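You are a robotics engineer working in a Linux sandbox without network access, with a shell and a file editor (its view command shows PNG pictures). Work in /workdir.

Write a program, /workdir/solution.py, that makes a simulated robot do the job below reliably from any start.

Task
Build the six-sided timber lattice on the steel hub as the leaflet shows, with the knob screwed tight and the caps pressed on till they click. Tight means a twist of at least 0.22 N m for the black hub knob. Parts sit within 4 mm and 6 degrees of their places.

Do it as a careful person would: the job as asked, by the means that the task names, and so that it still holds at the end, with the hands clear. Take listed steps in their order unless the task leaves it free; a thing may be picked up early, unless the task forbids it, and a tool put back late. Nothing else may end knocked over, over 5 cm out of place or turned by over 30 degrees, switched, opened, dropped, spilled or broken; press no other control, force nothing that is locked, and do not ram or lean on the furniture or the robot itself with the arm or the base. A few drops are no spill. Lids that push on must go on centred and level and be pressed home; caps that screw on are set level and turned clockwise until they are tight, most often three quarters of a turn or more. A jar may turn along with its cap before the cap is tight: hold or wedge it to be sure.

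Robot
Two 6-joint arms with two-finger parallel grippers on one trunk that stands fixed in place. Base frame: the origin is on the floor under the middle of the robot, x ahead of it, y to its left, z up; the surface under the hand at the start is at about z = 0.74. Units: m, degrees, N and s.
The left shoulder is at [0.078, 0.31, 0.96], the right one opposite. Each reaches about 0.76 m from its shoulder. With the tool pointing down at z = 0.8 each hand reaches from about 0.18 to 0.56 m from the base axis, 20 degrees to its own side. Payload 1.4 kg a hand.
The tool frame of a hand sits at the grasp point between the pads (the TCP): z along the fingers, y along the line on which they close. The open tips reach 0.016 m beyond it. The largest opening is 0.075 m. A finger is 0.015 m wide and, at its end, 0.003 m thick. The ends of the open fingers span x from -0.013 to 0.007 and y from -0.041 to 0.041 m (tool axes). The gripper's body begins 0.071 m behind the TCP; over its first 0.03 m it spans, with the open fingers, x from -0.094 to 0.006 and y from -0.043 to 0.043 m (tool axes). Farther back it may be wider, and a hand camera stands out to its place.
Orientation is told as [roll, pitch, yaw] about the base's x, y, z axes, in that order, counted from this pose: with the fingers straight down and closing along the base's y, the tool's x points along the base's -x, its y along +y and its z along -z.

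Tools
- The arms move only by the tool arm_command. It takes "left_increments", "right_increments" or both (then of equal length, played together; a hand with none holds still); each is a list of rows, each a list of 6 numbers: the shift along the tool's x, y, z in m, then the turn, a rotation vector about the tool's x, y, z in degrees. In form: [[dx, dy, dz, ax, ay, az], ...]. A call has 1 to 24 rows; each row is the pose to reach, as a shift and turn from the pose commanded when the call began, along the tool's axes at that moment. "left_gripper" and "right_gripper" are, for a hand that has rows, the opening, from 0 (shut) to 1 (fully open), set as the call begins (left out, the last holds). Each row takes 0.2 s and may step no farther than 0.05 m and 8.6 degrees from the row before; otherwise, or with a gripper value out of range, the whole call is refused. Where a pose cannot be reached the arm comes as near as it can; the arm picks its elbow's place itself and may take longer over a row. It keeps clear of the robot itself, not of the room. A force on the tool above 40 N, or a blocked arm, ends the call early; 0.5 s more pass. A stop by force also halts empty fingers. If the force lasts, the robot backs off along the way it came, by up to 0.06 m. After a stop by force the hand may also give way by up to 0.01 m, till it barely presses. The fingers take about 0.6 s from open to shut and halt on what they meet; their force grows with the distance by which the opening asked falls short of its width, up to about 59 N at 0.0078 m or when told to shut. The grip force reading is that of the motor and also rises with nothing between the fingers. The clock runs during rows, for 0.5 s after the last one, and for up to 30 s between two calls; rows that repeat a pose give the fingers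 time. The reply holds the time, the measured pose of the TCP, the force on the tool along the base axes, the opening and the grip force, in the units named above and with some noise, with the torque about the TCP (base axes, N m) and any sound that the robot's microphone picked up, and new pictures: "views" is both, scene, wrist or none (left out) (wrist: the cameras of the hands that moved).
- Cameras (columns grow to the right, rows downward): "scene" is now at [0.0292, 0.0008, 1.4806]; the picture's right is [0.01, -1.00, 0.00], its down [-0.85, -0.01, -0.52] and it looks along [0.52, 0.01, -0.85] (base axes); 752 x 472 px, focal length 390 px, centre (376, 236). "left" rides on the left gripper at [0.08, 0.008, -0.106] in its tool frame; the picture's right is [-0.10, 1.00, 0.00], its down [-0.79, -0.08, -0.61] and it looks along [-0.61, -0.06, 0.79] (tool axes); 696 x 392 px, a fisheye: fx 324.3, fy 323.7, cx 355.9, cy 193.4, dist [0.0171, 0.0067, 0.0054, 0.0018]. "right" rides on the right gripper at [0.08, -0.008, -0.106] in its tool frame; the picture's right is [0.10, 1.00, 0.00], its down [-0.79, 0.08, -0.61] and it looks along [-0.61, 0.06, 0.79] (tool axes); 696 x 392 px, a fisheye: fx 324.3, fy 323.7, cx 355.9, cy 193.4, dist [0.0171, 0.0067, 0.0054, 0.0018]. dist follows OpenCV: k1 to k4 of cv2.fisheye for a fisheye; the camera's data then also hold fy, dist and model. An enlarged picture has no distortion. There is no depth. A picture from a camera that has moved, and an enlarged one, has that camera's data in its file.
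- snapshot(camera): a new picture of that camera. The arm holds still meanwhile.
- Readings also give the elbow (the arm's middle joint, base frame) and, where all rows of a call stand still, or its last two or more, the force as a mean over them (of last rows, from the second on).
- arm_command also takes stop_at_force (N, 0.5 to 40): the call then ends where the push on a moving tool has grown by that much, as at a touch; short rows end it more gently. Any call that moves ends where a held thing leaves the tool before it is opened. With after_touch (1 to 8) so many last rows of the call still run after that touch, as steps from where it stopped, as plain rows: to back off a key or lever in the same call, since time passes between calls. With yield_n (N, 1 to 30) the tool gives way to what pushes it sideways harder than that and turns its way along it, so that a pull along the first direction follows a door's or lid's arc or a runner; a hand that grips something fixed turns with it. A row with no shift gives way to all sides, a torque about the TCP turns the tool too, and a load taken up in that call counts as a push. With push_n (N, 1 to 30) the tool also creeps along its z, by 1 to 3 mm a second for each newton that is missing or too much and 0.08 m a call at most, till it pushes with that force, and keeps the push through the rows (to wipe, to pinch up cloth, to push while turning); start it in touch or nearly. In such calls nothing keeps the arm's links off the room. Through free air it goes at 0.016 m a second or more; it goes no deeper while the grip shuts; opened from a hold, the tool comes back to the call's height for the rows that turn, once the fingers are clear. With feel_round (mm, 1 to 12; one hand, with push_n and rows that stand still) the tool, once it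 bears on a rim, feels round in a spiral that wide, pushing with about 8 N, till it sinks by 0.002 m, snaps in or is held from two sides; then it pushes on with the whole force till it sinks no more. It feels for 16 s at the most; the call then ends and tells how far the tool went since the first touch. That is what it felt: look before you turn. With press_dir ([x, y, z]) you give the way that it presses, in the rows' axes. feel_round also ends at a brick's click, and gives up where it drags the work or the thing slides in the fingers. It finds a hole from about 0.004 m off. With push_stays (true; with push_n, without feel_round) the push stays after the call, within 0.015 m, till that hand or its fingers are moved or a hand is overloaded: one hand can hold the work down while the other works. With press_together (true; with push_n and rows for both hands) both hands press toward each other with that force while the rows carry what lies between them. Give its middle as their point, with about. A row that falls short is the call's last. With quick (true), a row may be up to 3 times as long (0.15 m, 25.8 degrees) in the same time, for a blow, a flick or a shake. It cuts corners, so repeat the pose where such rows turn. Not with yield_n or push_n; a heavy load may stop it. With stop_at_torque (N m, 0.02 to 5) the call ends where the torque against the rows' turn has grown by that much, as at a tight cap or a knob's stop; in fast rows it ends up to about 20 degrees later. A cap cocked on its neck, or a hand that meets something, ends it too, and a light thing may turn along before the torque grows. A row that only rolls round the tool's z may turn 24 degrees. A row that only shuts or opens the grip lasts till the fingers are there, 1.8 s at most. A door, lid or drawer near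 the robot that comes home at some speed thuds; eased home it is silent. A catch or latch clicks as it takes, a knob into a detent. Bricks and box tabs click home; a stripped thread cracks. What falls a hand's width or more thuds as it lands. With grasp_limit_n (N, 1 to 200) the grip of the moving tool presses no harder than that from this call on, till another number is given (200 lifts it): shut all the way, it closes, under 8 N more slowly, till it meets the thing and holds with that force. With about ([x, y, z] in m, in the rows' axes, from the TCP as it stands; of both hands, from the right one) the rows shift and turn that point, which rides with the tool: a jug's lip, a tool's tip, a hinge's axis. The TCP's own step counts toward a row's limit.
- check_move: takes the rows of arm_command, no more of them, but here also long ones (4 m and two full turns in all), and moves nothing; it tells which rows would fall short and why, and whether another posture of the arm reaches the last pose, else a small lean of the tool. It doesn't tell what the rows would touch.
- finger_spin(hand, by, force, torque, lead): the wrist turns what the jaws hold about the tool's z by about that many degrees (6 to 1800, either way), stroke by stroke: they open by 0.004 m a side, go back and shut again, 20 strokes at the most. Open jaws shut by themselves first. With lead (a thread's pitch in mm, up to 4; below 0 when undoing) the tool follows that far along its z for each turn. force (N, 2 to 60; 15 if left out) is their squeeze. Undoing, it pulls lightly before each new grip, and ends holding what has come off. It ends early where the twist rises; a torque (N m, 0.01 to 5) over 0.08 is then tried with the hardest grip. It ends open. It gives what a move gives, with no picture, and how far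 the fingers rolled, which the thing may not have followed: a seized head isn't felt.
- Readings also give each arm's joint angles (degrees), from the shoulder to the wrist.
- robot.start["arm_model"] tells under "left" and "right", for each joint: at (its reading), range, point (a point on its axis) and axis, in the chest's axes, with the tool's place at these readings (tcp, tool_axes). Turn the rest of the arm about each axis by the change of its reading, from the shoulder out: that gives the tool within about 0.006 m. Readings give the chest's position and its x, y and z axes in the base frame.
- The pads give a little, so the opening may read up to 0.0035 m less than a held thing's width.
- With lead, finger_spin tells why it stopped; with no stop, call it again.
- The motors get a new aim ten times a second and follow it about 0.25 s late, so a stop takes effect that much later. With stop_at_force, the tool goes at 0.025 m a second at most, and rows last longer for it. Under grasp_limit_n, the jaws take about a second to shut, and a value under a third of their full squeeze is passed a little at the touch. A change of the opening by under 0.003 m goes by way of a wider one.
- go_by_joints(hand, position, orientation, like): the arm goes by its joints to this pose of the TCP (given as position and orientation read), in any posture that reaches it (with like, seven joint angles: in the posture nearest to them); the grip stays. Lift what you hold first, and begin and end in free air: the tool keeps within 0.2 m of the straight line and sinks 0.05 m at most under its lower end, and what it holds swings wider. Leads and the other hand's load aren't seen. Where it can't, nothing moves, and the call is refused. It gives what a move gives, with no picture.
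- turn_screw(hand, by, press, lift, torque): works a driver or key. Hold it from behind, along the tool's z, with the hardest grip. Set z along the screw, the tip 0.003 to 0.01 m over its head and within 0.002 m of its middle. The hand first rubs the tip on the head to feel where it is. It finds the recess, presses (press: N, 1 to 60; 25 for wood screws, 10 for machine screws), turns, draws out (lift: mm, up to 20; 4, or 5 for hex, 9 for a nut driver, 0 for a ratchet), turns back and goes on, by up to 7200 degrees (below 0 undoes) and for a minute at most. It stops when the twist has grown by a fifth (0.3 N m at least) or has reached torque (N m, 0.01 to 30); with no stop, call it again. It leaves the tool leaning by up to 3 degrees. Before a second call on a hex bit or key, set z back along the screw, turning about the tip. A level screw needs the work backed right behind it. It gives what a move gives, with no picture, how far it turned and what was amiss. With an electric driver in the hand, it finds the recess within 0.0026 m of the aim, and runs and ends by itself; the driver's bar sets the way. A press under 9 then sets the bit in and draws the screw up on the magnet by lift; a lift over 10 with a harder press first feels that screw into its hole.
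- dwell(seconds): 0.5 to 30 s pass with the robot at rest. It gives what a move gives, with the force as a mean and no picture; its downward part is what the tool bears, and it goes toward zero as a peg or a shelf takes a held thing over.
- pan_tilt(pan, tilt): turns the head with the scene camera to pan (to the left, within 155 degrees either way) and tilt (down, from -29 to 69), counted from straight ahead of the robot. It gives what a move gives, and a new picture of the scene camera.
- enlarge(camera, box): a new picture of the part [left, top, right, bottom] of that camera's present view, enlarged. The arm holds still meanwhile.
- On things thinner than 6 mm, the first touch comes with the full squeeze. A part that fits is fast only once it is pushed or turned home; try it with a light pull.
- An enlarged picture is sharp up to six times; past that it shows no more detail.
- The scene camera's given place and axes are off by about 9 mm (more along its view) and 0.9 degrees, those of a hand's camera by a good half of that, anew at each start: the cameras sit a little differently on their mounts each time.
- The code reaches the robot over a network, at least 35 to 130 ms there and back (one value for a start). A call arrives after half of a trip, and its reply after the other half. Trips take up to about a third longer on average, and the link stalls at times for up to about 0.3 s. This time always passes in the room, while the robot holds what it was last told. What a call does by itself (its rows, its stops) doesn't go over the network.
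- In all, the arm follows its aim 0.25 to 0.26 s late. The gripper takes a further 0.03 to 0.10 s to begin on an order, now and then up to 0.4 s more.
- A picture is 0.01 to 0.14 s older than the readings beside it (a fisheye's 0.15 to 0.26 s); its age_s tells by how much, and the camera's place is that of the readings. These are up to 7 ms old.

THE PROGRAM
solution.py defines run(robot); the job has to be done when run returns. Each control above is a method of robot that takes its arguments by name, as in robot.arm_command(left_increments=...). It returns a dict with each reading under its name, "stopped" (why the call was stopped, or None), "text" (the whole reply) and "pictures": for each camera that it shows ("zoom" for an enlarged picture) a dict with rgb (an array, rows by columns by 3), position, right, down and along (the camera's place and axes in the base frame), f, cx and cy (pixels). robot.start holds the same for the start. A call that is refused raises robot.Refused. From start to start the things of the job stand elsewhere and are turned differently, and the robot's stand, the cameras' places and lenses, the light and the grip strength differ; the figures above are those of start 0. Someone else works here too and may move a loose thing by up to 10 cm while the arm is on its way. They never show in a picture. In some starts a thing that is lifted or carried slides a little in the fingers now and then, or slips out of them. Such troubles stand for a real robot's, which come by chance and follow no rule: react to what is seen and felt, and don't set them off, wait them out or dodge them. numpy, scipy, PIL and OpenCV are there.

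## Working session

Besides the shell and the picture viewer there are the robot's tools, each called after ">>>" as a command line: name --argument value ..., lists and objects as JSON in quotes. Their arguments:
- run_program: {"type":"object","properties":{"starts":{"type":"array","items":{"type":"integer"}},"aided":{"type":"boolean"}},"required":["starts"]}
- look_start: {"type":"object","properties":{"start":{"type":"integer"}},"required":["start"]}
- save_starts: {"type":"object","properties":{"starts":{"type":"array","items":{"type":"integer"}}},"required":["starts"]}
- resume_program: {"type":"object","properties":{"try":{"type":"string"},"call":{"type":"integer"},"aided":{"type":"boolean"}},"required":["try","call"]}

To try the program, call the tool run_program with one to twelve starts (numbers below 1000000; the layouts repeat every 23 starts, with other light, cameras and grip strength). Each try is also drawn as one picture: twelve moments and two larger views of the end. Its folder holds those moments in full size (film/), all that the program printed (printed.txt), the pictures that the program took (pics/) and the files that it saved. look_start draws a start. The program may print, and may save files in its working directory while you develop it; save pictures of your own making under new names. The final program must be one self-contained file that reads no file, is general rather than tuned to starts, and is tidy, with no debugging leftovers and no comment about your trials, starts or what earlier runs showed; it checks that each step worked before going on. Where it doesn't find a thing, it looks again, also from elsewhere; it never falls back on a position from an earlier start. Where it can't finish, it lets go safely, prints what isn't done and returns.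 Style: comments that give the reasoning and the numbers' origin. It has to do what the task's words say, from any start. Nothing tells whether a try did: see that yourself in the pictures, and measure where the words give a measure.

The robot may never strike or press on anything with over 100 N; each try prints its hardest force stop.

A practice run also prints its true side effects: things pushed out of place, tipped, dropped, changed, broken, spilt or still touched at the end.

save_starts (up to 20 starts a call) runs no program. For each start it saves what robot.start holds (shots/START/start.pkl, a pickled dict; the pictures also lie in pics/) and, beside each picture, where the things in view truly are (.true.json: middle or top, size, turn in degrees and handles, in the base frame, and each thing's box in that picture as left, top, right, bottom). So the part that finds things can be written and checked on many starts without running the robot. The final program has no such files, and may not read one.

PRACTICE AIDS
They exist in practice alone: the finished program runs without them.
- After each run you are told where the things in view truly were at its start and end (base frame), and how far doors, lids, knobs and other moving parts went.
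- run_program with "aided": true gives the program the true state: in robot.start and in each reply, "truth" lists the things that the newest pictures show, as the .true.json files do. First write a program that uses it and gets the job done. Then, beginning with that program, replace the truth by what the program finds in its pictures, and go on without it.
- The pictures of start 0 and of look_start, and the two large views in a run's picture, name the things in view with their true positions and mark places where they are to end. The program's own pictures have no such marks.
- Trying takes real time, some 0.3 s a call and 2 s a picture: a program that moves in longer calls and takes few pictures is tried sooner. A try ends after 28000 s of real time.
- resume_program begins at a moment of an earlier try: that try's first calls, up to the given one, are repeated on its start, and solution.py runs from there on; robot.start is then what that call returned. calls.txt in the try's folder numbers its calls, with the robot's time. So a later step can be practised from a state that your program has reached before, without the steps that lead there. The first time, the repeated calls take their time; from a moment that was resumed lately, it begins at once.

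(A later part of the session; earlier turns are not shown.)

>>> run_program --starts '[92,116,117,118,119,120,121,122,123,124,125,126]'

```text
start 92: the program ran to its end; ended at 1822 s after 843 calls; force stops 0; side effects: none; picture: runs/036_start92/film.png
truly, at the start (base frame, m): steel hub middle [0.461, -0.095, 0.76], turned -84.0 degrees; dark spoke middle [0.339, 0.239, 0.77], turned -99.0 degrees; dark spoke middle [0.431, 0.28, 0.77], turned -78.0 degrees; dark spoke middle [0.593, 0.428, 0.77], turned 87.0 degrees; dark spoke middle [0.518, 0.06, 0.77], turned 179.0 degrees; dark spoke middle [0.819, 0.215, 0.77], turned -145.0 degrees; dark spoke middle [0.457, 0.43, 0.77], turned -129.0 degrees; pale lath middle [0.427, -0.362, 0.745], turned -74.0 degrees; pale lath middle [0.672, -0.326, 0.745], turned -44.0 degrees; pale lath middle [0.371, -0.559, 0.745], turned 112.0 degrees; pale lath middle [0.575, -0.443, 0.745], turned -168.0 degrees; pale lath middle [0.412, -0.202, 0.745], turned -174.0 degrees; pale lath middle [0.619, -0.131, 0.745], turned 39.0 degrees; orange pin cap middle [0.362, 0.443, 0.748], turned -111.0 degrees; orange pin cap middle [0.366, 0.363, 0.748], turned -169.0 degrees; orange pin cap middle [0.722, 0.274, 0.748], turned -153.0 degrees
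truly, at the end (base frame, m): steel hub middle [0.419, 0.017, 0.761], turned -104.0 degrees; dark spoke middle [0.44, 0.108, 0.77], turned 77.0 degrees; dark spoke middle [0.398, -0.073, 0.77], turned -102.0 degrees; dark spoke middle [0.508, 0.045, 0.77], turned 18.0 degrees; dark spoke middle [0.33, -0.01, 0.77], turned -162.0 degrees; dark spoke middle [0.487, -0.046, 0.77], turned -42.0 degrees; dark spoke middle [0.351, 0.081, 0.77], turned 137.0 degrees; pale lath middle [0.334, -0.075, 0.785], turned -42.0 degrees; pale lath middle [0.542, -0.009, 0.785], turned 78.0 degrees; pale lath middle [0.297, 0.045, 0.774], turned -103.0 degrees; pale lath middle [0.457, -0.102, 0.774], turned -163.0 degrees; pale lath middle [0.504, 0.11, 0.773], turned 137.0 degrees; pale lath middle [0.382, 0.137, 0.785], turned 17.0 degrees; orange pin cap middle [0.281, -0.026, 0.799], turned 160.0 degrees; orange pin cap middle [0.313, 0.116, 0.799], turned 176.0 degrees; orange pin cap middle [0.557, 0.061, 0.799], turned 161.0 degrees
Setback: the right arm was stopped: stopped in row 2 (right hand): the held thing left the tool; the commanded pose is now the measured one.
calls 843 t 1821.6 cpu 110 MB 676 seated 19 skews [1.6 1.1 0.9 1.4 1.9 1.8] []

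start 116: the program ran to its end; ended at 1474 s after 678 calls; force stops 0; side effects: none; picture: runs/036_start116/film.png
truly, at the start (base frame, m): steel hub middle [0.37, 0.112, 0.76], turned 160.0 degrees; dark spoke middle [0.385, 0.256, 0.77], turned -11.0 degrees; dark spoke middle [0.325, 0.432, 0.77], turned 86.0 degrees; dark spoke middle [0.708, 0.408, 0.77], turned 179.0 degrees; dark spoke middle [0.405, 0.368, 0.77], turned -117.0 degrees; dark spoke middle [0.547, 0.32, 0.77], turned 17.0 degrees; dark spoke middle [0.595, 0.507, 0.77], turned 70.0 degrees; pale lath middle [0.552, 0.0, 0.745], turned 176.0 degrees; pale lath middle [0.275, -0.127, 0.745], turned -97.0 degrees; pale lath middle [0.359, -0.079, 0.745], turned -96.0 degrees; pale lath middle [0.421, -0.167, 0.745], turned -93.0 degrees; pale lath middle [0.562, -0.165, 0.745], turned -138.0 degrees; pale lath middle [0.58, -0.325, 0.745], turned 172.0 degrees; orange pin cap middle [0.277, 0.594, 0.748], turned -1.0 degrees; orange pin cap middle [0.23, 0.353, 0.748], turned 93.0 degrees; orange pin cap middle [0.33, 0.583, 0.748], turned 102.0 degrees
truly, at the end (base frame, m): steel hub middle [0.377, -0.038, 0.761], turned 98.0 degrees; dark spoke middle [0.45, 0.02, 0.77], turned 39.0 degrees; dark spoke middle [0.304, -0.096, 0.77], turned -141.0 degrees; dark spoke middle [0.364, 0.054, 0.77], turned 99.0 degrees; dark spoke middle [0.291, -0.004, 0.77], turned 159.0 degrees; dark spoke middle [0.464, -0.073, 0.77], turned -21.0 degrees; dark spoke middle [0.391, -0.13, 0.77], turned -81.0 degrees; pale lath middle [0.423, 0.079, 0.785], turned 159.0 degrees; pale lath middle [0.298, 0.06, 0.774], turned -141.0 degrees; pale lath middle [0.332, -0.155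, 0.773], turned 159.0 degrees; pale lath middle [0.456, -0.136, 0.785], turned -141.0 degrees; pale lath middle [0.254, -0.057, 0.785], turned -81.0 degrees; pale lath middle [0.502, -0.019, 0.774], turned -81.0 degrees; orange pin cap middle [0.264, -0.128, 0.799], turned -128.0 degrees; orange pin cap middle [0.242, 0.014, 0.799], turned 72.0 degrees; orange pin cap middle [0.49, 0.053, 0.799], turned 20.0 degrees
Setback: the fingers don't get down beside a spoke.
Setback: a cap isn't where it was.
calls 678 t 1473.7 cpu 76 MB 242 seated 19 skews [0.9 1.3 1.0 1.4 1.4 1.7] []

start 117: the program ran to its end; ended at 1492 s after 696 calls; force stops 0; side effects: none; picture: runs/036_start117/film.png
truly, at the start (base frame, m): steel hub middle [0.511, 0.044, 0.76], turned -1.0 degrees; dark spoke middle [0.365, 0.483, 0.77], turned 39.0 degrees; dark spoke middle [0.255, 0.065, 0.77], turned 66.0 degrees; dark spoke middle [0.519, 0.47, 0.77], turned 56.0 degrees; dark spoke middle [0.753, 0.257, 0.77], turned 106.0 degrees; dark spoke middle [0.41, 0.289, 0.77], turned -47.0 degrees; dark spoke middle [0.288, 0.258, 0.77], turned 77.0 degrees; pale lath middle [0.269, -0.312, 0.745], turned -98.0 degrees; pale lath middle [0.363, -0.162, 0.745], turned 116.0 degrees; pale lath middle [0.509, -0.178, 0.745], turned -99.0 degrees; pale lath middle [0.236, -0.112, 0.745], turned -90.0 degrees; pale lath middle [0.563, -0.395, 0.745], turned 30.0 degrees; pale lath middle [0.426, -0.358, 0.745], turned -103.0 degrees; orange pin cap middle [0.23, 0.225, 0.748], turned -50.0 degrees; orange pin cap middle [0.23, 0.164, 0.748], turned -88.0 degrees; orange pin cap middle [0.55, 0.264, 0.748], turned 103.0 degrees
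truly, at the end (base frame, m): steel hub middle [0.371, -0.034, 0.761], turned -21.0 degrees; dark spoke middle [0.443, 0.025, 0.77], turned 40.0 degrees; dark spoke middle [0.457, -0.068, 0.77], turned -21.0 degrees; dark spoke middle [0.385, -0.126, 0.77], turned -81.0 degrees; dark spoke middle [0.284, -0.001, 0.77], turned 159.0 degrees; dark spoke middle [0.299, -0.093, 0.77], turned -140.0 degrees; dark spoke middle [0.356, 0.058, 0.77], turned 100.0 degrees; pale lath middle [0.326, -0.152, 0.773], turned 159.0 degrees; pale lath middle [0.449, -0.132, 0.784], turned -141.0 degrees; pale lath middle [0.494, -0.014, 0.773], turned -81.0 degrees; pale lath middle [0.247, -0.054, 0.784], turned -81.0 degrees; pale lath middle [0.415, 0.083, 0.784], turned -21.0 degrees; pale lath middle [0.291, 0.063, 0.773], turned -141.0 degrees; orange pin cap middle [0.235, 0.017, 0.799], turned -28.0 degrees; orange pin cap middle [0.347, 0.109, 0.799], turned -66.0 degrees; orange pin cap middle [0.259, -0.126, 0.799], turned 22.0 degrees
calls 696 t 1491.8 cpu 83 MB 254 seated 19 skews [1.0 1.5 1.4 0.9 1.3 0.8] []

start 118: the program ran to its end; ended at 1517 s after 700 calls; force stops 0; side effects: none; picture: runs/036_start118/film.png
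truly, at the start (base frame, m): steel hub middle [0.433, 0.226, 0.76], turned -9.0 degrees; dark spoke middle [0.25, 0.382, 0.77], turned -78.0 degrees; dark spoke middle [0.326, 0.486, 0.77], turned 82.0 degrees; dark spoke middle [0.258, 0.133, 0.77], turned 98.0 degrees; dark spoke middle [0.476, 0.38, 0.77], turned 96.0 degrees; dark spoke middle [0.572, 0.146, 0.77], turned -107.0 degrees; dark spoke middle [0.538, 0.609, 0.77], turned -133.0 degrees; pale lath middle [0.424, -0.022, 0.745], turned 98.0 degrees; pale lath middle [0.328, -0.183, 0.745], turned 90.0 degrees; pale lath middle [0.399, -0.223, 0.745], turned -92.0 degrees; pale lath middle [0.301, -0.009, 0.745], turned 155.0 degrees; pale lath middle [0.545, -0.041, 0.745], turned 149.0 degrees; pale lath middle [0.523, -0.183, 0.745], turned -7.0 degrees; orange pin cap middle [0.334, 0.305, 0.748], turned 164.0 degrees; orange pin cap middle [0.562, 0.449, 0.748], turned -63.0 degrees; orange pin cap middle [0.481, 0.487, 0.748], turned 28.0 degrees
truly, at the end (base frame, m): steel hub middle [0.371, 0.105, 0.761], turned -32.0 degrees; dark spoke middle [0.453, 0.15, 0.77], turned 29.0 degrees; dark spoke middle [0.45, 0.057, 0.77], turned -31.0 degrees; dark spoke middle [0.292, 0.154, 0.77], turned 148.0 degrees; dark spoke middle [0.369, 0.012, 0.77], turned -91.0 degrees; dark spoke middle [0.29, 0.061, 0.77], turned -151.0 degrees; dark spoke middle [0.374, 0.198, 0.77], turned 89.0 degrees; pale lath middle [0.497, 0.103, 0.785], turned 89.0 degrees; pale lath middle [0.305, -0.001, 0.785], turned -32.0 degrees; pale lath middle [0.246, 0.109, 0.774], turned -92.0 degrees; pale lath middle [0.436, 0.213, 0.773], turned 149.0 degrees; pale lath middle [0.311, 0.216, 0.785], turned -152.0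 degrees; pale lath middle [0.431, -0.005, 0.774], turned 29.0 degrees; orange pin cap middle [0.244, 0.036, 0.799], turned 117.0 degrees; orange pin cap middle [0.495, 0.03, 0.799], turned -80.0 degrees; orange pin cap middle [0.368, -0.04, 0.799], turned -49.0 degrees
Setback: a spoke isn't where it was.
Setback: the left arm was stopped: stopped in row 1 (left hand): the held thing left the tool; the commanded pose is now the measured one.
calls 700 t 1517.2 cpu 80 MB 268 seated 19 skews [1.7 0.5 0.2 0.6 0.7 1.0] []

start 119: the program ran to its end; ended at 1505 s after 717 calls; force stops 0; side effects: none; picture: runs/036_start119/film.png
truly, at the start (base frame, m): steel hub middle [0.511, 0.047, 0.76], turned -18.0 degrees; dark spoke middle [0.476, 0.547, 0.77], turned -65.0 degrees; dark spoke middle [0.559, 0.208, 0.77], turned -136.0 degrees; dark spoke middle [0.411, 0.393, 0.77], turned -26.0 degrees; dark spoke middle [0.444, 0.308, 0.77], turned -179.0 degrees; dark spoke middle [0.67, -0.035, 0.77], turned -89.0 degrees; dark spoke middle [0.726, 0.369, 0.77], turned -150.0 degrees; pale lath middle [0.368, -0.025, 0.745], turned 96.0 degrees; pale lath middle [0.459, -0.316, 0.745], turned -74.0 degrees; pale lath middle [0.444, -0.119, 0.745], turned -82.0 degrees; pale lath middle [0.546, -0.476, 0.745], turned -105.0 degrees; pale lath middle [0.563, -0.284, 0.745], turned -91.0 degrees; pale lath middle [0.675, -0.26, 0.745], turned -123.0 degrees; orange pin cap middle [0.557, 0.346, 0.748], turned 35.0 degrees; orange pin cap middle [0.526, 0.397, 0.748], turned -38.0 degrees; orange pin cap middle [0.583, 0.431, 0.748], turned 119.0 degrees
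truly, at the end (base frame, m): steel hub middle [0.425, 0.028, 0.761], turned -42.0 degrees; dark spoke middle [0.337, -0.002, 0.77], turned -161.0 degrees; dark spoke middle [0.355, 0.089, 0.77], turned 139.0 degrees; dark spoke middle [0.406, -0.063, 0.77], turned -101.0 degrees; dark spoke middle [0.443, 0.12, 0.77], turned 80.0 degrees; dark spoke middle [0.513, 0.058, 0.77], turned 20.0 degrees; dark spoke middle [0.495, -0.033, 0.77], turned -41.0 degrees; pale lath middle [0.507, 0.123, 0.774], turned -41.0 degrees; pale lath middle [0.342, -0.066, 0.785], turned -41.0 degrees; pale lath middle [0.465, -0.09, 0.774], turned -161.0 degrees; pale lath middle [0.384, 0.147, 0.785], turned 19.0 degrees; pale lath middle [0.301, 0.052, 0.773], turned 79.0 degrees; pale lath middle [0.548, 0.004, 0.785], turned -101.0 degrees; orange pin cap middle [0.452, 0.171, 0.799], turned 8.0 degrees; orange pin cap middle [0.315, 0.123, 0.799], turned -51.0 degrees; orange pin cap middle [0.396, -0.114, 0.799], turned 48.0 degrees
calls 717 t 1505.3 cpu 82 MB 254 seated 19 skews [1.9 1.8 1.6 1.4 1.0 1.5] ['a cap seems to be over 4 mm off its place']

start 120: the program ran to its end; ended at 1505 s after 690 calls; force stops 0; side effects: none; picture: runs/036_start120/film.png
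truly, at the start (base frame, m): steel hub middle [0.267, 0.1, 0.76], turned -39.0 degrees; dark spoke middle [0.288, 0.416, 0.77], turned -83.0 degrees; dark spoke middle [0.474, 0.548, 0.77], turned 124.0 degrees; dark spoke middle [0.352, 0.712, 0.77], turned -4.0 degrees; dark spoke middle [0.275, 0.275, 0.77], turned -162.0 degrees; dark spoke middle [0.535, 0.72, 0.77], turned 147.0 degrees; dark spoke middle [0.429, 0.229, 0.77], turned -147.0 degrees; pale lath middle [0.389, -0.286, 0.745], turned 8.0 degrees; pale lath middle [0.386, 0.061, 0.745], turned -91.0 degrees; pale lath middle [0.442, -0.218, 0.745], turned 0.0 degrees; pale lath middle [0.43, -0.005, 0.745], turned -90.0 degrees; pale lath middle [0.531, 0.246, 0.745], turned 90.0 degrees; pale lath middle [0.563, -0.097, 0.745], turned -153.0 degrees; orange pin cap middle [0.312, 0.558, 0.748], turned -138.0 degrees; orange pin cap middle [0.242, 0.556, 0.748], turned 146.0 degrees; orange pin cap middle [0.356, 0.519, 0.748], turned 24.0 degrees
truly, at the end (base frame, m): steel hub middle [0.375, 0.059, 0.761], turned -32.0 degrees; dark spoke middle [0.377, 0.152, 0.77], turned 89.0 degrees; dark spoke middle [0.372, -0.034, 0.77], turned -91.0 degrees; dark spoke middle [0.454, 0.01, 0.77], turned -31.0 degrees; dark spoke middle [0.293, 0.015, 0.77], turned -151.0 degrees; dark spoke middle [0.457, 0.103, 0.77], turned 29.0 degrees; dark spoke middle [0.296, 0.107, 0.77], turned 149.0 degrees; pale lath middle [0.31, -0.048, 0.785], turned -31.0 degrees; pale lath middle [0.5, 0.055, 0.785], turned -92.0 degrees; pale lath middle [0.249, 0.062, 0.773], turned 89.0 degrees; pale lath middle [0.315, 0.169, 0.785], turned 29.0 degrees; pale lath middle [0.44, 0.166, 0.774], turned 149.0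 degrees; pale lath middle [0.435, -0.052, 0.774], turned -151.0 degrees; orange pin cap middle [0.502, 0.128, 0.799], turned 159.0 degrees; orange pin cap middle [0.251, 0.134, 0.799], turned 38.0 degrees; orange pin cap middle [0.248, -0.01, 0.799], turned -69.0 degrees
Setback: the spoke can't be brought over its place.
Setback: a spoke isn't where it was.
calls 690 t 1504.5 cpu 77 MB 266 seated 19 skews [1.1 1.3 1.0 0.8 0.8 0.9] []

start 121: the program ran to its end; ended at 1610 s after 751 calls; force stops 0; side effects: none; picture: runs/036_start121/film.png
truly, at the start (base frame, m): steel hub middle [0.415, 0.12, 0.76], turned -90.0 degrees; dark spoke middle [0.308, 0.382, 0.77], turned 115.0 degrees; dark spoke middle [0.28, 0.118, 0.77], turned -2.0 degrees; dark spoke middle [0.629, 0.513, 0.77], turned 143.0 degrees; dark spoke middle [0.353, 0.553, 0.77], turned 129.0 degrees; dark spoke middle [0.559, 0.186, 0.77], turned -21.0 degrees; dark spoke middle [0.656, 0.413, 0.77], turned -10.0 degrees; pale lath middle [0.235, -0.151, 0.745], turned -87.0 degrees; pale lath middle [0.384, -0.175, 0.745], turned -168.0 degrees; pale lath middle [0.375, -0.383, 0.745], turned -89.0 degrees; pale lath middle [0.438, -0.071, 0.745], turned -1.0 degrees; pale lath middle [0.673, -0.221, 0.745], turned 74.0 degrees; pale lath middle [0.579, -0.19, 0.745], turned -77.0 degrees; orange pin cap middle [0.235, 0.247, 0.748], turned -142.0 degrees; orange pin cap middle [0.514, 0.393, 0.748], turned 94.0 degrees; orange pin cap middle [0.544, 0.661, 0.748], turned -58.0 degrees
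truly, at the end (base frame, m): steel hub middle [0.365, 0.041, 0.761], turned -100.0 degrees; dark spoke middle [0.294, 0.101, 0.77], turned 140.0 degrees; dark spoke middle [0.453, 0.073, 0.77], turned 20.0 degrees; dark spoke middle [0.278, 0.009, 0.77], turned -159.0 degrees; dark spoke middle [0.381, 0.133, 0.77], turned 80.0 degrees; dark spoke middle [0.349, -0.05, 0.77], turned -100.0 degrees; dark spoke middle [0.436, -0.019, 0.77], turned -40.0 degrees; pale lath middle [0.446, 0.137, 0.773], turned -40.0 degrees; pale lath middle [0.408, -0.077, 0.774], turned -160.0 degrees; pale lath middle [0.285, -0.056, 0.784], turned -40.0 degrees; pale lath middle [0.322, 0.159, 0.785], turned 20.0 degrees; pale lath middle [0.489, 0.019, 0.785], turned 80.0 degrees; pale lath middle [0.241, 0.063, 0.774], turned 80.0 degrees; orange pin cap middle [0.254, 0.134, 0.799], turned 73.0 degrees; orange pin cap middle [0.501, 0.09, 0.799], turned 53.0 degrees; orange pin cap middle [0.476, -0.052, 0.799], turned -129.0 degrees
Setback: a spoke doesn't sit on its pin.
calls 751 t 1610.1 cpu 90 MB 264 seated 19 skews [0.5 0.3 0.8 1.0 1.1 0.6] []

start 122: the program ran to its end; ended at 1647 s after 750 calls; force stops 0; side effects: none; picture: runs/036_start122/film.png
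truly, at the start (base frame, m): steel hub middle [0.455, 0.138, 0.76], turned 96.0 degrees; dark spoke middle [0.326, 0.309, 0.77], turned -127.0 degrees; dark spoke middle [0.301, 0.564, 0.77], turned -64.0 degrees; dark spoke middle [0.303, 0.157, 0.77], turned -59.0 degrees; dark spoke middle [0.435, 0.567, 0.77], turned 48.0 degrees; dark spoke middle [0.656, 0.511, 0.77], turned 67.0 degrees; dark spoke middle [0.53, 0.311, 0.77], turned -102.0 degrees; pale lath middle [0.357, -0.083, 0.745], turned 102.0 degrees; pale lath middle [0.443, -0.309, 0.745], turned -12.0 degrees; pale lath middle [0.471, -0.153, 0.745], turned 84.0 degrees; pale lath middle [0.703, -0.143, 0.745], turned -175.0 degrees; pale lath middle [0.56, -0.174, 0.745], turned -89.0 degrees; pale lath middle [0.535, 0.039, 0.745], turned -173.0 degrees; orange pin cap middle [0.408, 0.659, 0.748], turned 117.0 degrees; orange pin cap middle [0.409, 0.368, 0.748], turned -40.0 degrees; orange pin cap middle [0.566, 0.556, 0.748], turned 7.0 degrees
truly, at the end (base frame, m): steel hub middle [0.376, 0.109, 0.761], turned 80.0 degrees; dark spoke middle [0.391, 0.2, 0.77], turned 81.0 degrees; dark spoke middle [0.289, 0.076, 0.77], turned -159.0 degrees; dark spoke middle [0.447, 0.049, 0.77], turned -39.0 degrees; dark spoke middle [0.463, 0.141, 0.77], turned 20.0 degrees; dark spoke middle [0.36, 0.017, 0.77], turned -99.0 degrees; dark spoke middle [0.304, 0.168, 0.77], turned 141.0 degrees; pale lath middle [0.455, 0.205, 0.774], turned 141.0 degrees; pale lath middle [0.42, -0.009, 0.773], turned 21.0 degrees; pale lath middle [0.252, 0.129, 0.774], turned 81.0 degrees; pale lath middle [0.5, 0.088, 0.785], turned -100.0 degrees; pale lath middle [0.296, 0.012, 0.785], turned -40.0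 degrees; pale lath middle [0.331, 0.226, 0.785], turned -159.0 degrees; orange pin cap middle [0.352, -0.034, 0.799], turned 46.0 degrees; orange pin cap middle [0.263, 0.2, 0.799], turned -36.0 degrees; orange pin cap middle [0.512, 0.159, 0.799], turned -33.0 degrees
Setback: a knob isn't where it was.
calls 750 t 1646.7 cpu 82 MB 248 seated 19 skews [0.7 1.2 1.3 1.4 1.2 1.0] []

start 123: the program ran to its end; ended at 1386 s after 664 calls; force stops 0; side effects: none; picture: runs/036_start123/film.png
truly, at the start (base frame, m): steel hub middle [0.453, 0.02, 0.76], turned -126.0 degrees; dark spoke middle [0.317, 0.045, 0.77], turned 75.0 degrees; dark spoke middle [0.578, 0.343, 0.77], turned 17.0 degrees; dark spoke middle [0.427, 0.213, 0.77], turned -97.0 degrees; dark spoke middle [0.366, 0.286, 0.77], turned 84.0 degrees; dark spoke middle [0.551, 0.12, 0.77], turned 0.0 degrees; dark spoke middle [0.567, 0.241, 0.77], turned 17.0 degrees; pale lath middle [0.501, -0.395, 0.745], turned -22.0 degrees; pale lath middle [0.304, -0.386, 0.745], turned -93.0 degrees; pale lath middle [0.35, -0.202, 0.745], turned -136.0 degrees; pale lath middle [0.486, -0.189, 0.745], turned -84.0 degrees; pale lath middle [0.582, -0.207, 0.745], turned 63.0 degrees; pale lath middle [0.717, -0.426, 0.745], turned 117.0 degrees; orange pin cap middle [0.441, 0.361, 0.748], turned -35.0 degrees; orange pin cap middle [0.293, 0.351, 0.748], turned -131.0 degrees; orange pin cap middle [0.34, 0.447, 0.748], turned -104.0 degrees
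truly, at the end (base frame, m): steel hub middle [0.377, 0.091, 0.761], turned -103.0 degrees; dark spoke middle [0.308, 0.152, 0.77], turned 139.0 degrees; dark spoke middle [0.357, -0.001, 0.77], turned -101.0 degrees; dark spoke middle [0.396, 0.181, 0.77], turned 79.0 degrees; dark spoke middle [0.289, 0.061, 0.77], turned -161.0 degrees; dark spoke middle [0.446, 0.028, 0.77], turned -42.0 degrees; dark spoke middle [0.465, 0.119, 0.77], turned 19.0 degrees; pale lath middle [0.499, 0.065, 0.774], turned 78.0 degrees; pale lath middle [0.294, -0.004, 0.773], turned -42.0 degrees; pale lath middle [0.415, -0.029, 0.785], turned -162.0 degrees; pale lath middle [0.254, 0.115, 0.785], turned -101.0 degrees; pale lath middle [0.337, 0.21, 0.774], turned 18.0 degrees; pale lath middle [0.46, 0.184, 0.785], turned -42.0 degrees; orange pin cap middle [0.514, 0.136, 0.799], turned -78.0 degrees; orange pin cap middle [0.406, 0.232, 0.799], turned 173.0 degrees; orange pin cap middle [0.347, -0.052, 0.799], turned -176.0 degrees
calls 664 t 1385.5 cpu 77 MB 250 seated 19 skews [1.0 1.2 1.5 1.3 1.0 1.2] []

start 124: the program ran to its end; ended at 1574 s after 752 calls; force stops 0; side effects: none; picture: runs/036_start124/film.png
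truly, at the start (base frame, m): steel hub middle [0.446, -0.272, 0.76], turned -99.0 degrees; dark spoke middle [0.285, 0.202, 0.77], turned 101.0 degrees; dark spoke middle [0.517, -0.13, 0.77], turned -165.0 degrees; dark spoke middle [0.428, 0.114, 0.77], turned 99.0 degrees; dark spoke middle [0.519, 0.271, 0.77], turned -127.0 degrees; dark spoke middle [0.756, 0.307, 0.77], turned -62.0 degrees; dark spoke middle [0.574, -0.001, 0.77], turned 36.0 degrees; pale lath middle [0.548, -0.459, 0.745], turned -85.0 degrees; pale lath middle [0.628, -0.419, 0.745], turned 91.0 degrees; pale lath middle [0.328, -0.156, 0.745], turned -104.0 degrees; pale lath middle [0.482, -0.488, 0.745], turned -91.0 degrees; pale lath middle [0.381, -0.438, 0.745], turned 108.0 degrees; pale lath middle [0.625, -0.214, 0.745], turned -96.0 degrees; orange pin cap middle [0.529, 0.08, 0.748], turned -94.0 degrees; orange pin cap middle [0.324, 0.0, 0.748], turned 150.0 degrees; orange pin cap middle [0.435, 0.241, 0.748], turned -1.0 degrees
truly, at the end (base frame, m): steel hub middle [0.371, -0.059, 0.761], turned -71.0 degrees; dark spoke middle [0.463, -0.075, 0.77], turned -9.0 degrees; dark spoke middle [0.311, -0.13, 0.77], turned -130.0 degrees; dark spoke middle [0.28, -0.042, 0.77], turned 170.0 degrees; dark spoke middle [0.34, 0.028, 0.77], turned 110.0 degrees; dark spoke middle [0.403, -0.146, 0.77], turned -69.0 degrees; dark spoke middle [0.431, 0.013, 0.77], turned 51.0 degrees; pale lath middle [0.393, 0.065, 0.774], turned -10.0 degrees; pale lath middle [0.489, -0.015, 0.785], turned -70.0 degrees; pale lath middle [0.253, -0.102, 0.774], turned -70.0 degrees; pale lath middle [0.275, 0.022, 0.785], turned 50.0 degrees; pale lath middle [0.467, -0.139, 0.774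], turned -130.0 degrees; pale lath middle [0.349, -0.182, 0.785], turned -10.0 degrees; orange pin cap middle [0.278, -0.17, 0.799], turned -150.0 degrees; orange pin cap middle [0.421, -0.195, 0.799], turned 125.0 degrees; orange pin cap middle [0.229, -0.034, 0.799], turned -42.0 degrees
calls 752 t 1574.3 cpu 96 MB 714 seated 19 skews [1.7 1.4 1.5 1.4 1.8 1.8] []

start 125: the program ran to its end; ended at 1568 s after 748 calls; force stops 0; side effects: none; picture: runs/036_start125/film.png
truly, at the start (base frame, m): steel hub middle [0.517, 0.082, 0.76], turned 87.0 degrees; dark spoke middle [0.291, 0.262, 0.77], turned -85.0 degrees; dark spoke middle [0.372, 0.303, 0.77], turned 103.0 degrees; dark spoke middle [0.504, 0.494, 0.77], turned -27.0 degrees; dark spoke middle [0.719, 0.432, 0.77], turned 91.0 degrees; dark spoke middle [0.497, 0.301, 0.77], turned 29.0 degrees; dark spoke middle [0.637, 0.248, 0.77], turned 83.0 degrees; pale lath middle [0.389, -0.047, 0.745], turned 71.0 degrees; pale lath middle [0.315, -0.256, 0.745], turned 98.0 degrees; pale lath middle [0.579, -0.125, 0.745], turned -64.0 degrees; pale lath middle [0.309, 0.016, 0.745], turned 88.0 degrees; pale lath middle [0.47, -0.289, 0.745], turned -144.0 degrees; pale lath middle [0.67, -0.327, 0.745], turned 117.0 degrees; orange pin cap middle [0.371, 0.155, 0.748], turned -110.0 degrees; orange pin cap middle [0.456, 0.181, 0.748], turned -157.0 degrees; orange pin cap middle [0.345, 0.458, 0.748], turned 111.0 degrees
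truly, at the end (base frame, m): steel hub middle [0.375, -0.062, 0.761], turned 37.0 degrees; dark spoke middle [0.448, -0.004, 0.77], turned 39.0 degrees; dark spoke middle [0.362, 0.03, 0.77], turned 99.0 degrees; dark spoke middle [0.388, -0.154, 0.77], turned -81.0 degrees; dark spoke middle [0.289, -0.027, 0.77], turned 159.0 degrees; dark spoke middle [0.302, -0.119, 0.77], turned -141.0 degrees; dark spoke middle [0.462, -0.097, 0.77], turned -22.0 degrees; pale lath middle [0.329, -0.179, 0.774], turned -22.0 degrees; pale lath middle [0.297, 0.036, 0.774], turned 38.0 degrees; pale lath middle [0.421, 0.055, 0.785], turned -22.0 degrees; pale lath middle [0.499, -0.044, 0.773], turned 98.0 degrees; pale lath middle [0.453, -0.161, 0.785], turned -142.0 degrees; pale lath middle [0.251, -0.08, 0.785], turned -82.0 degrees; orange pin cap middle [0.396, -0.205, 0.799], turned -162.0 degrees; orange pin cap middle [0.261, -0.152, 0.799], turned 150.0 degrees; orange pin cap middle [0.354, 0.081, 0.799], turned 58.0 degrees
calls 748 t 1567.6 cpu 80 MB 255 seated 19 skews [0.8 1.3 1.5 1.8 1.5 1.5] []

start 126: the program ran to its end; ended at 1474 s after 724 calls; force stops 0; side effects: none; picture: runs/036_start126/film.png
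truly, at the start (base frame, m): steel hub middle [0.561, -0.091, 0.76], turned -166.0 degrees; dark spoke middle [0.233, 0.186, 0.77], turned 106.0 degrees; dark spoke middle [0.432, 0.219, 0.77], turned -92.0 degrees; dark spoke middle [0.366, 0.356, 0.77], turned -95.0 degrees; dark spoke middle [0.299, 0.478, 0.77], turned -70.0 degrees; dark spoke middle [0.508, 0.12, 0.77], turned -107.0 degrees; dark spoke middle [0.544, 0.324, 0.77], turned 35.0 degrees; pale lath middle [0.304, -0.334, 0.745], turned 124.0 degrees; pale lath middle [0.36, -0.123, 0.745], turned -6.0 degrees; pale lath middle [0.324, 0.016, 0.745], turned 170.0 degrees; pale lath middle [0.638, -0.332, 0.745], turned 79.0 degrees; pale lath middle [0.51, -0.318, 0.745], turned -90.0 degrees; pale lath middle [0.581, -0.294, 0.745], turned -90.0 degrees; orange pin cap middle [0.429, 0.462, 0.748], turned -122.0 degrees; orange pin cap middle [0.534, 0.408, 0.748], turned 116.0 degrees; orange pin cap middle [0.305, 0.345, 0.748], turned -28.0 degrees
truly, at the end (base frame, m): steel hub middle [0.367, 0.104, 0.761], turned -102.0 degrees; dark spoke middle [0.279, 0.074, 0.77], turned -161.0 degrees; dark spoke middle [0.348, 0.012, 0.77], turned -101.0 degrees; dark spoke middle [0.297, 0.165, 0.77], turned 139.0 degrees; dark spoke middle [0.385, 0.195, 0.77], turned 79.0 degrees; dark spoke middle [0.455, 0.133, 0.77], turned 19.0 degrees; dark spoke middle [0.437, 0.042, 0.77], turned -41.0 degrees; pale lath middle [0.244, 0.129, 0.785], turned -101.0 degrees; pale lath middle [0.45, 0.198, 0.785], turned -41.0 degrees; pale lath middle [0.326, 0.222, 0.773], turned -161.0 degrees; pale lath middle [0.284, 0.009, 0.774], turned 139.0 degrees; pale lath middle [0.49, 0.079, 0.774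], turned 79.0 degrees; pale lath middle [0.407, -0.015, 0.785], turned -161.0 degrees; orange pin cap middle [0.23, 0.057, 0.799], turned 166.0 degrees; orange pin cap middle [0.338, -0.039, 0.799], turned 60.0 degrees; orange pin cap middle [0.395, 0.246, 0.799], turned -55.0 degrees
Setback: a hub isn't where it was.
Setback: the lath isn't seen in the fingers.
calls 724 t 1474.0 cpu 83 MB 250 seated 19 skews [1.1 0.9 0.9 1.0 1.4 1.2] []
```

```bash
cd /workdir; ls; ls runs | tail -15; wc -l src/*.py; grep END runs/036_start119/log.txt | head -30; tail -5 runs/036_start119/printed.txt
```

```text
dev
pics
runs
shots
solution.py
src
start0
035_start97
035_start98
035_start99
036_start116
036_start117
036_start118
036_start119
036_start120
036_start121
036_start122
036_start123
036_start124
036_start125
036_start126
036_start92
    21 src/a00_head.py
   112 src/a10_poses.py
   283 src/a20_shapes.py
    50 src/a25_hand.py
   195 src/a30_pictures.py
   390 src/a40_belief.py
   156 src/a50_kinematics.py
    76 src/a60_bench.py
    65 src/a70_room.py
   545 src/a80_grasps.py
   157 src/a90_arm.py
   231 src/b10_eyes.py
   332 src/b20_job.py
   140 src/b30_job.py
  2753 total
[717] END spoke 0 [ 0.5  1.7 -0.2  0.2  0.0  1.9] [516.6  66.8 739.8]
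[717] END spoke 1 [ 0.5  1.4 -0.2  0.1 -0.0  1.8] [446.1 127.8 739.8]
[717] END spoke 2 [ 0.3  1.4 -0.2 -0.2 -0.0  1.6] [357.9  97.2 739.8]
[717] END spoke 3 [ 0.2  1.3 -0.1 -0.1  0.1  1.4] [340.2   5.7 739.9]
[717] END spoke 4 [ 0.4  1.5 -0.3  0.3  0.0  1.0] [410.5 -55.7 739.7]
[717] END spoke 5 [-0.1  1.8 -0.3  0.2  0.1  1.5] [498.7 -24.6 739.7]
[717] END knob 0 [ 0.6 -0.3 -0.1  0.1  0.2 40.3] [428.9  35.9 767.4]
[717] END lath 0 [   3.0   -0.7    0.3    0.1   -0.9 -179.0] [510.3 132.0 767.8]
[717] END lath 2 [2.5 0.4 0.1 0.3 0.1 1.2] [305.3  59.2 767.6]
[717] END lath 4 [ 2.3  0.3  0.2 -0.6  0.1  1.2] [469.6 -82.3 767.7]
[717] END lath 1 [ 1.9 -0.2  0.6 -0.2 -0.2  1.1] [387.3 154.9 778.7]
[717] END lath 3 [   2.4    0.4    0.6    0.0   -0.0 -179.1] [346.5 -58.8 778.7]
[717] END lath 5 [ 2.9 -0.2  0.5  0.2 -0.0  1.1] [551.9  13.0 778.6]
[717] END cap 0 [  0.1   4.2  -0.2  -0.0  -0.1 -75.0] [564.9  85.2 790.8]
[717] END cap 1 [   0.5    3.6    0.0   -0.3   -0.1 -105.0] [454.7 179.2 791.0]
[717] END cap 2 [   0.2    3.0    0.1   -0.1   -0.2 -149.9] [318.1 130.6 791.1]
[717] END cap 3 [ -0.1   2.6  -0.0   0.0  -0.5 135.0] [291.4 -11.6 791.0]
[717] END cap 4 [-0.4  1.7  0.0  0.1 -0.1 30.0] [ 400.3 -105.9  791.0]
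[717] END cap 5 [-0.5  2.7  0.0  0.0 -0.2 30.0] [537.7 -58.4 791.0]
calls 717 t 1505.3 cpu 82 MB 254 seated 19 skews [1.9 1.8 1.6 1.4 1.0 1.5] ['a cap seems to be over 4 mm off its place']
```

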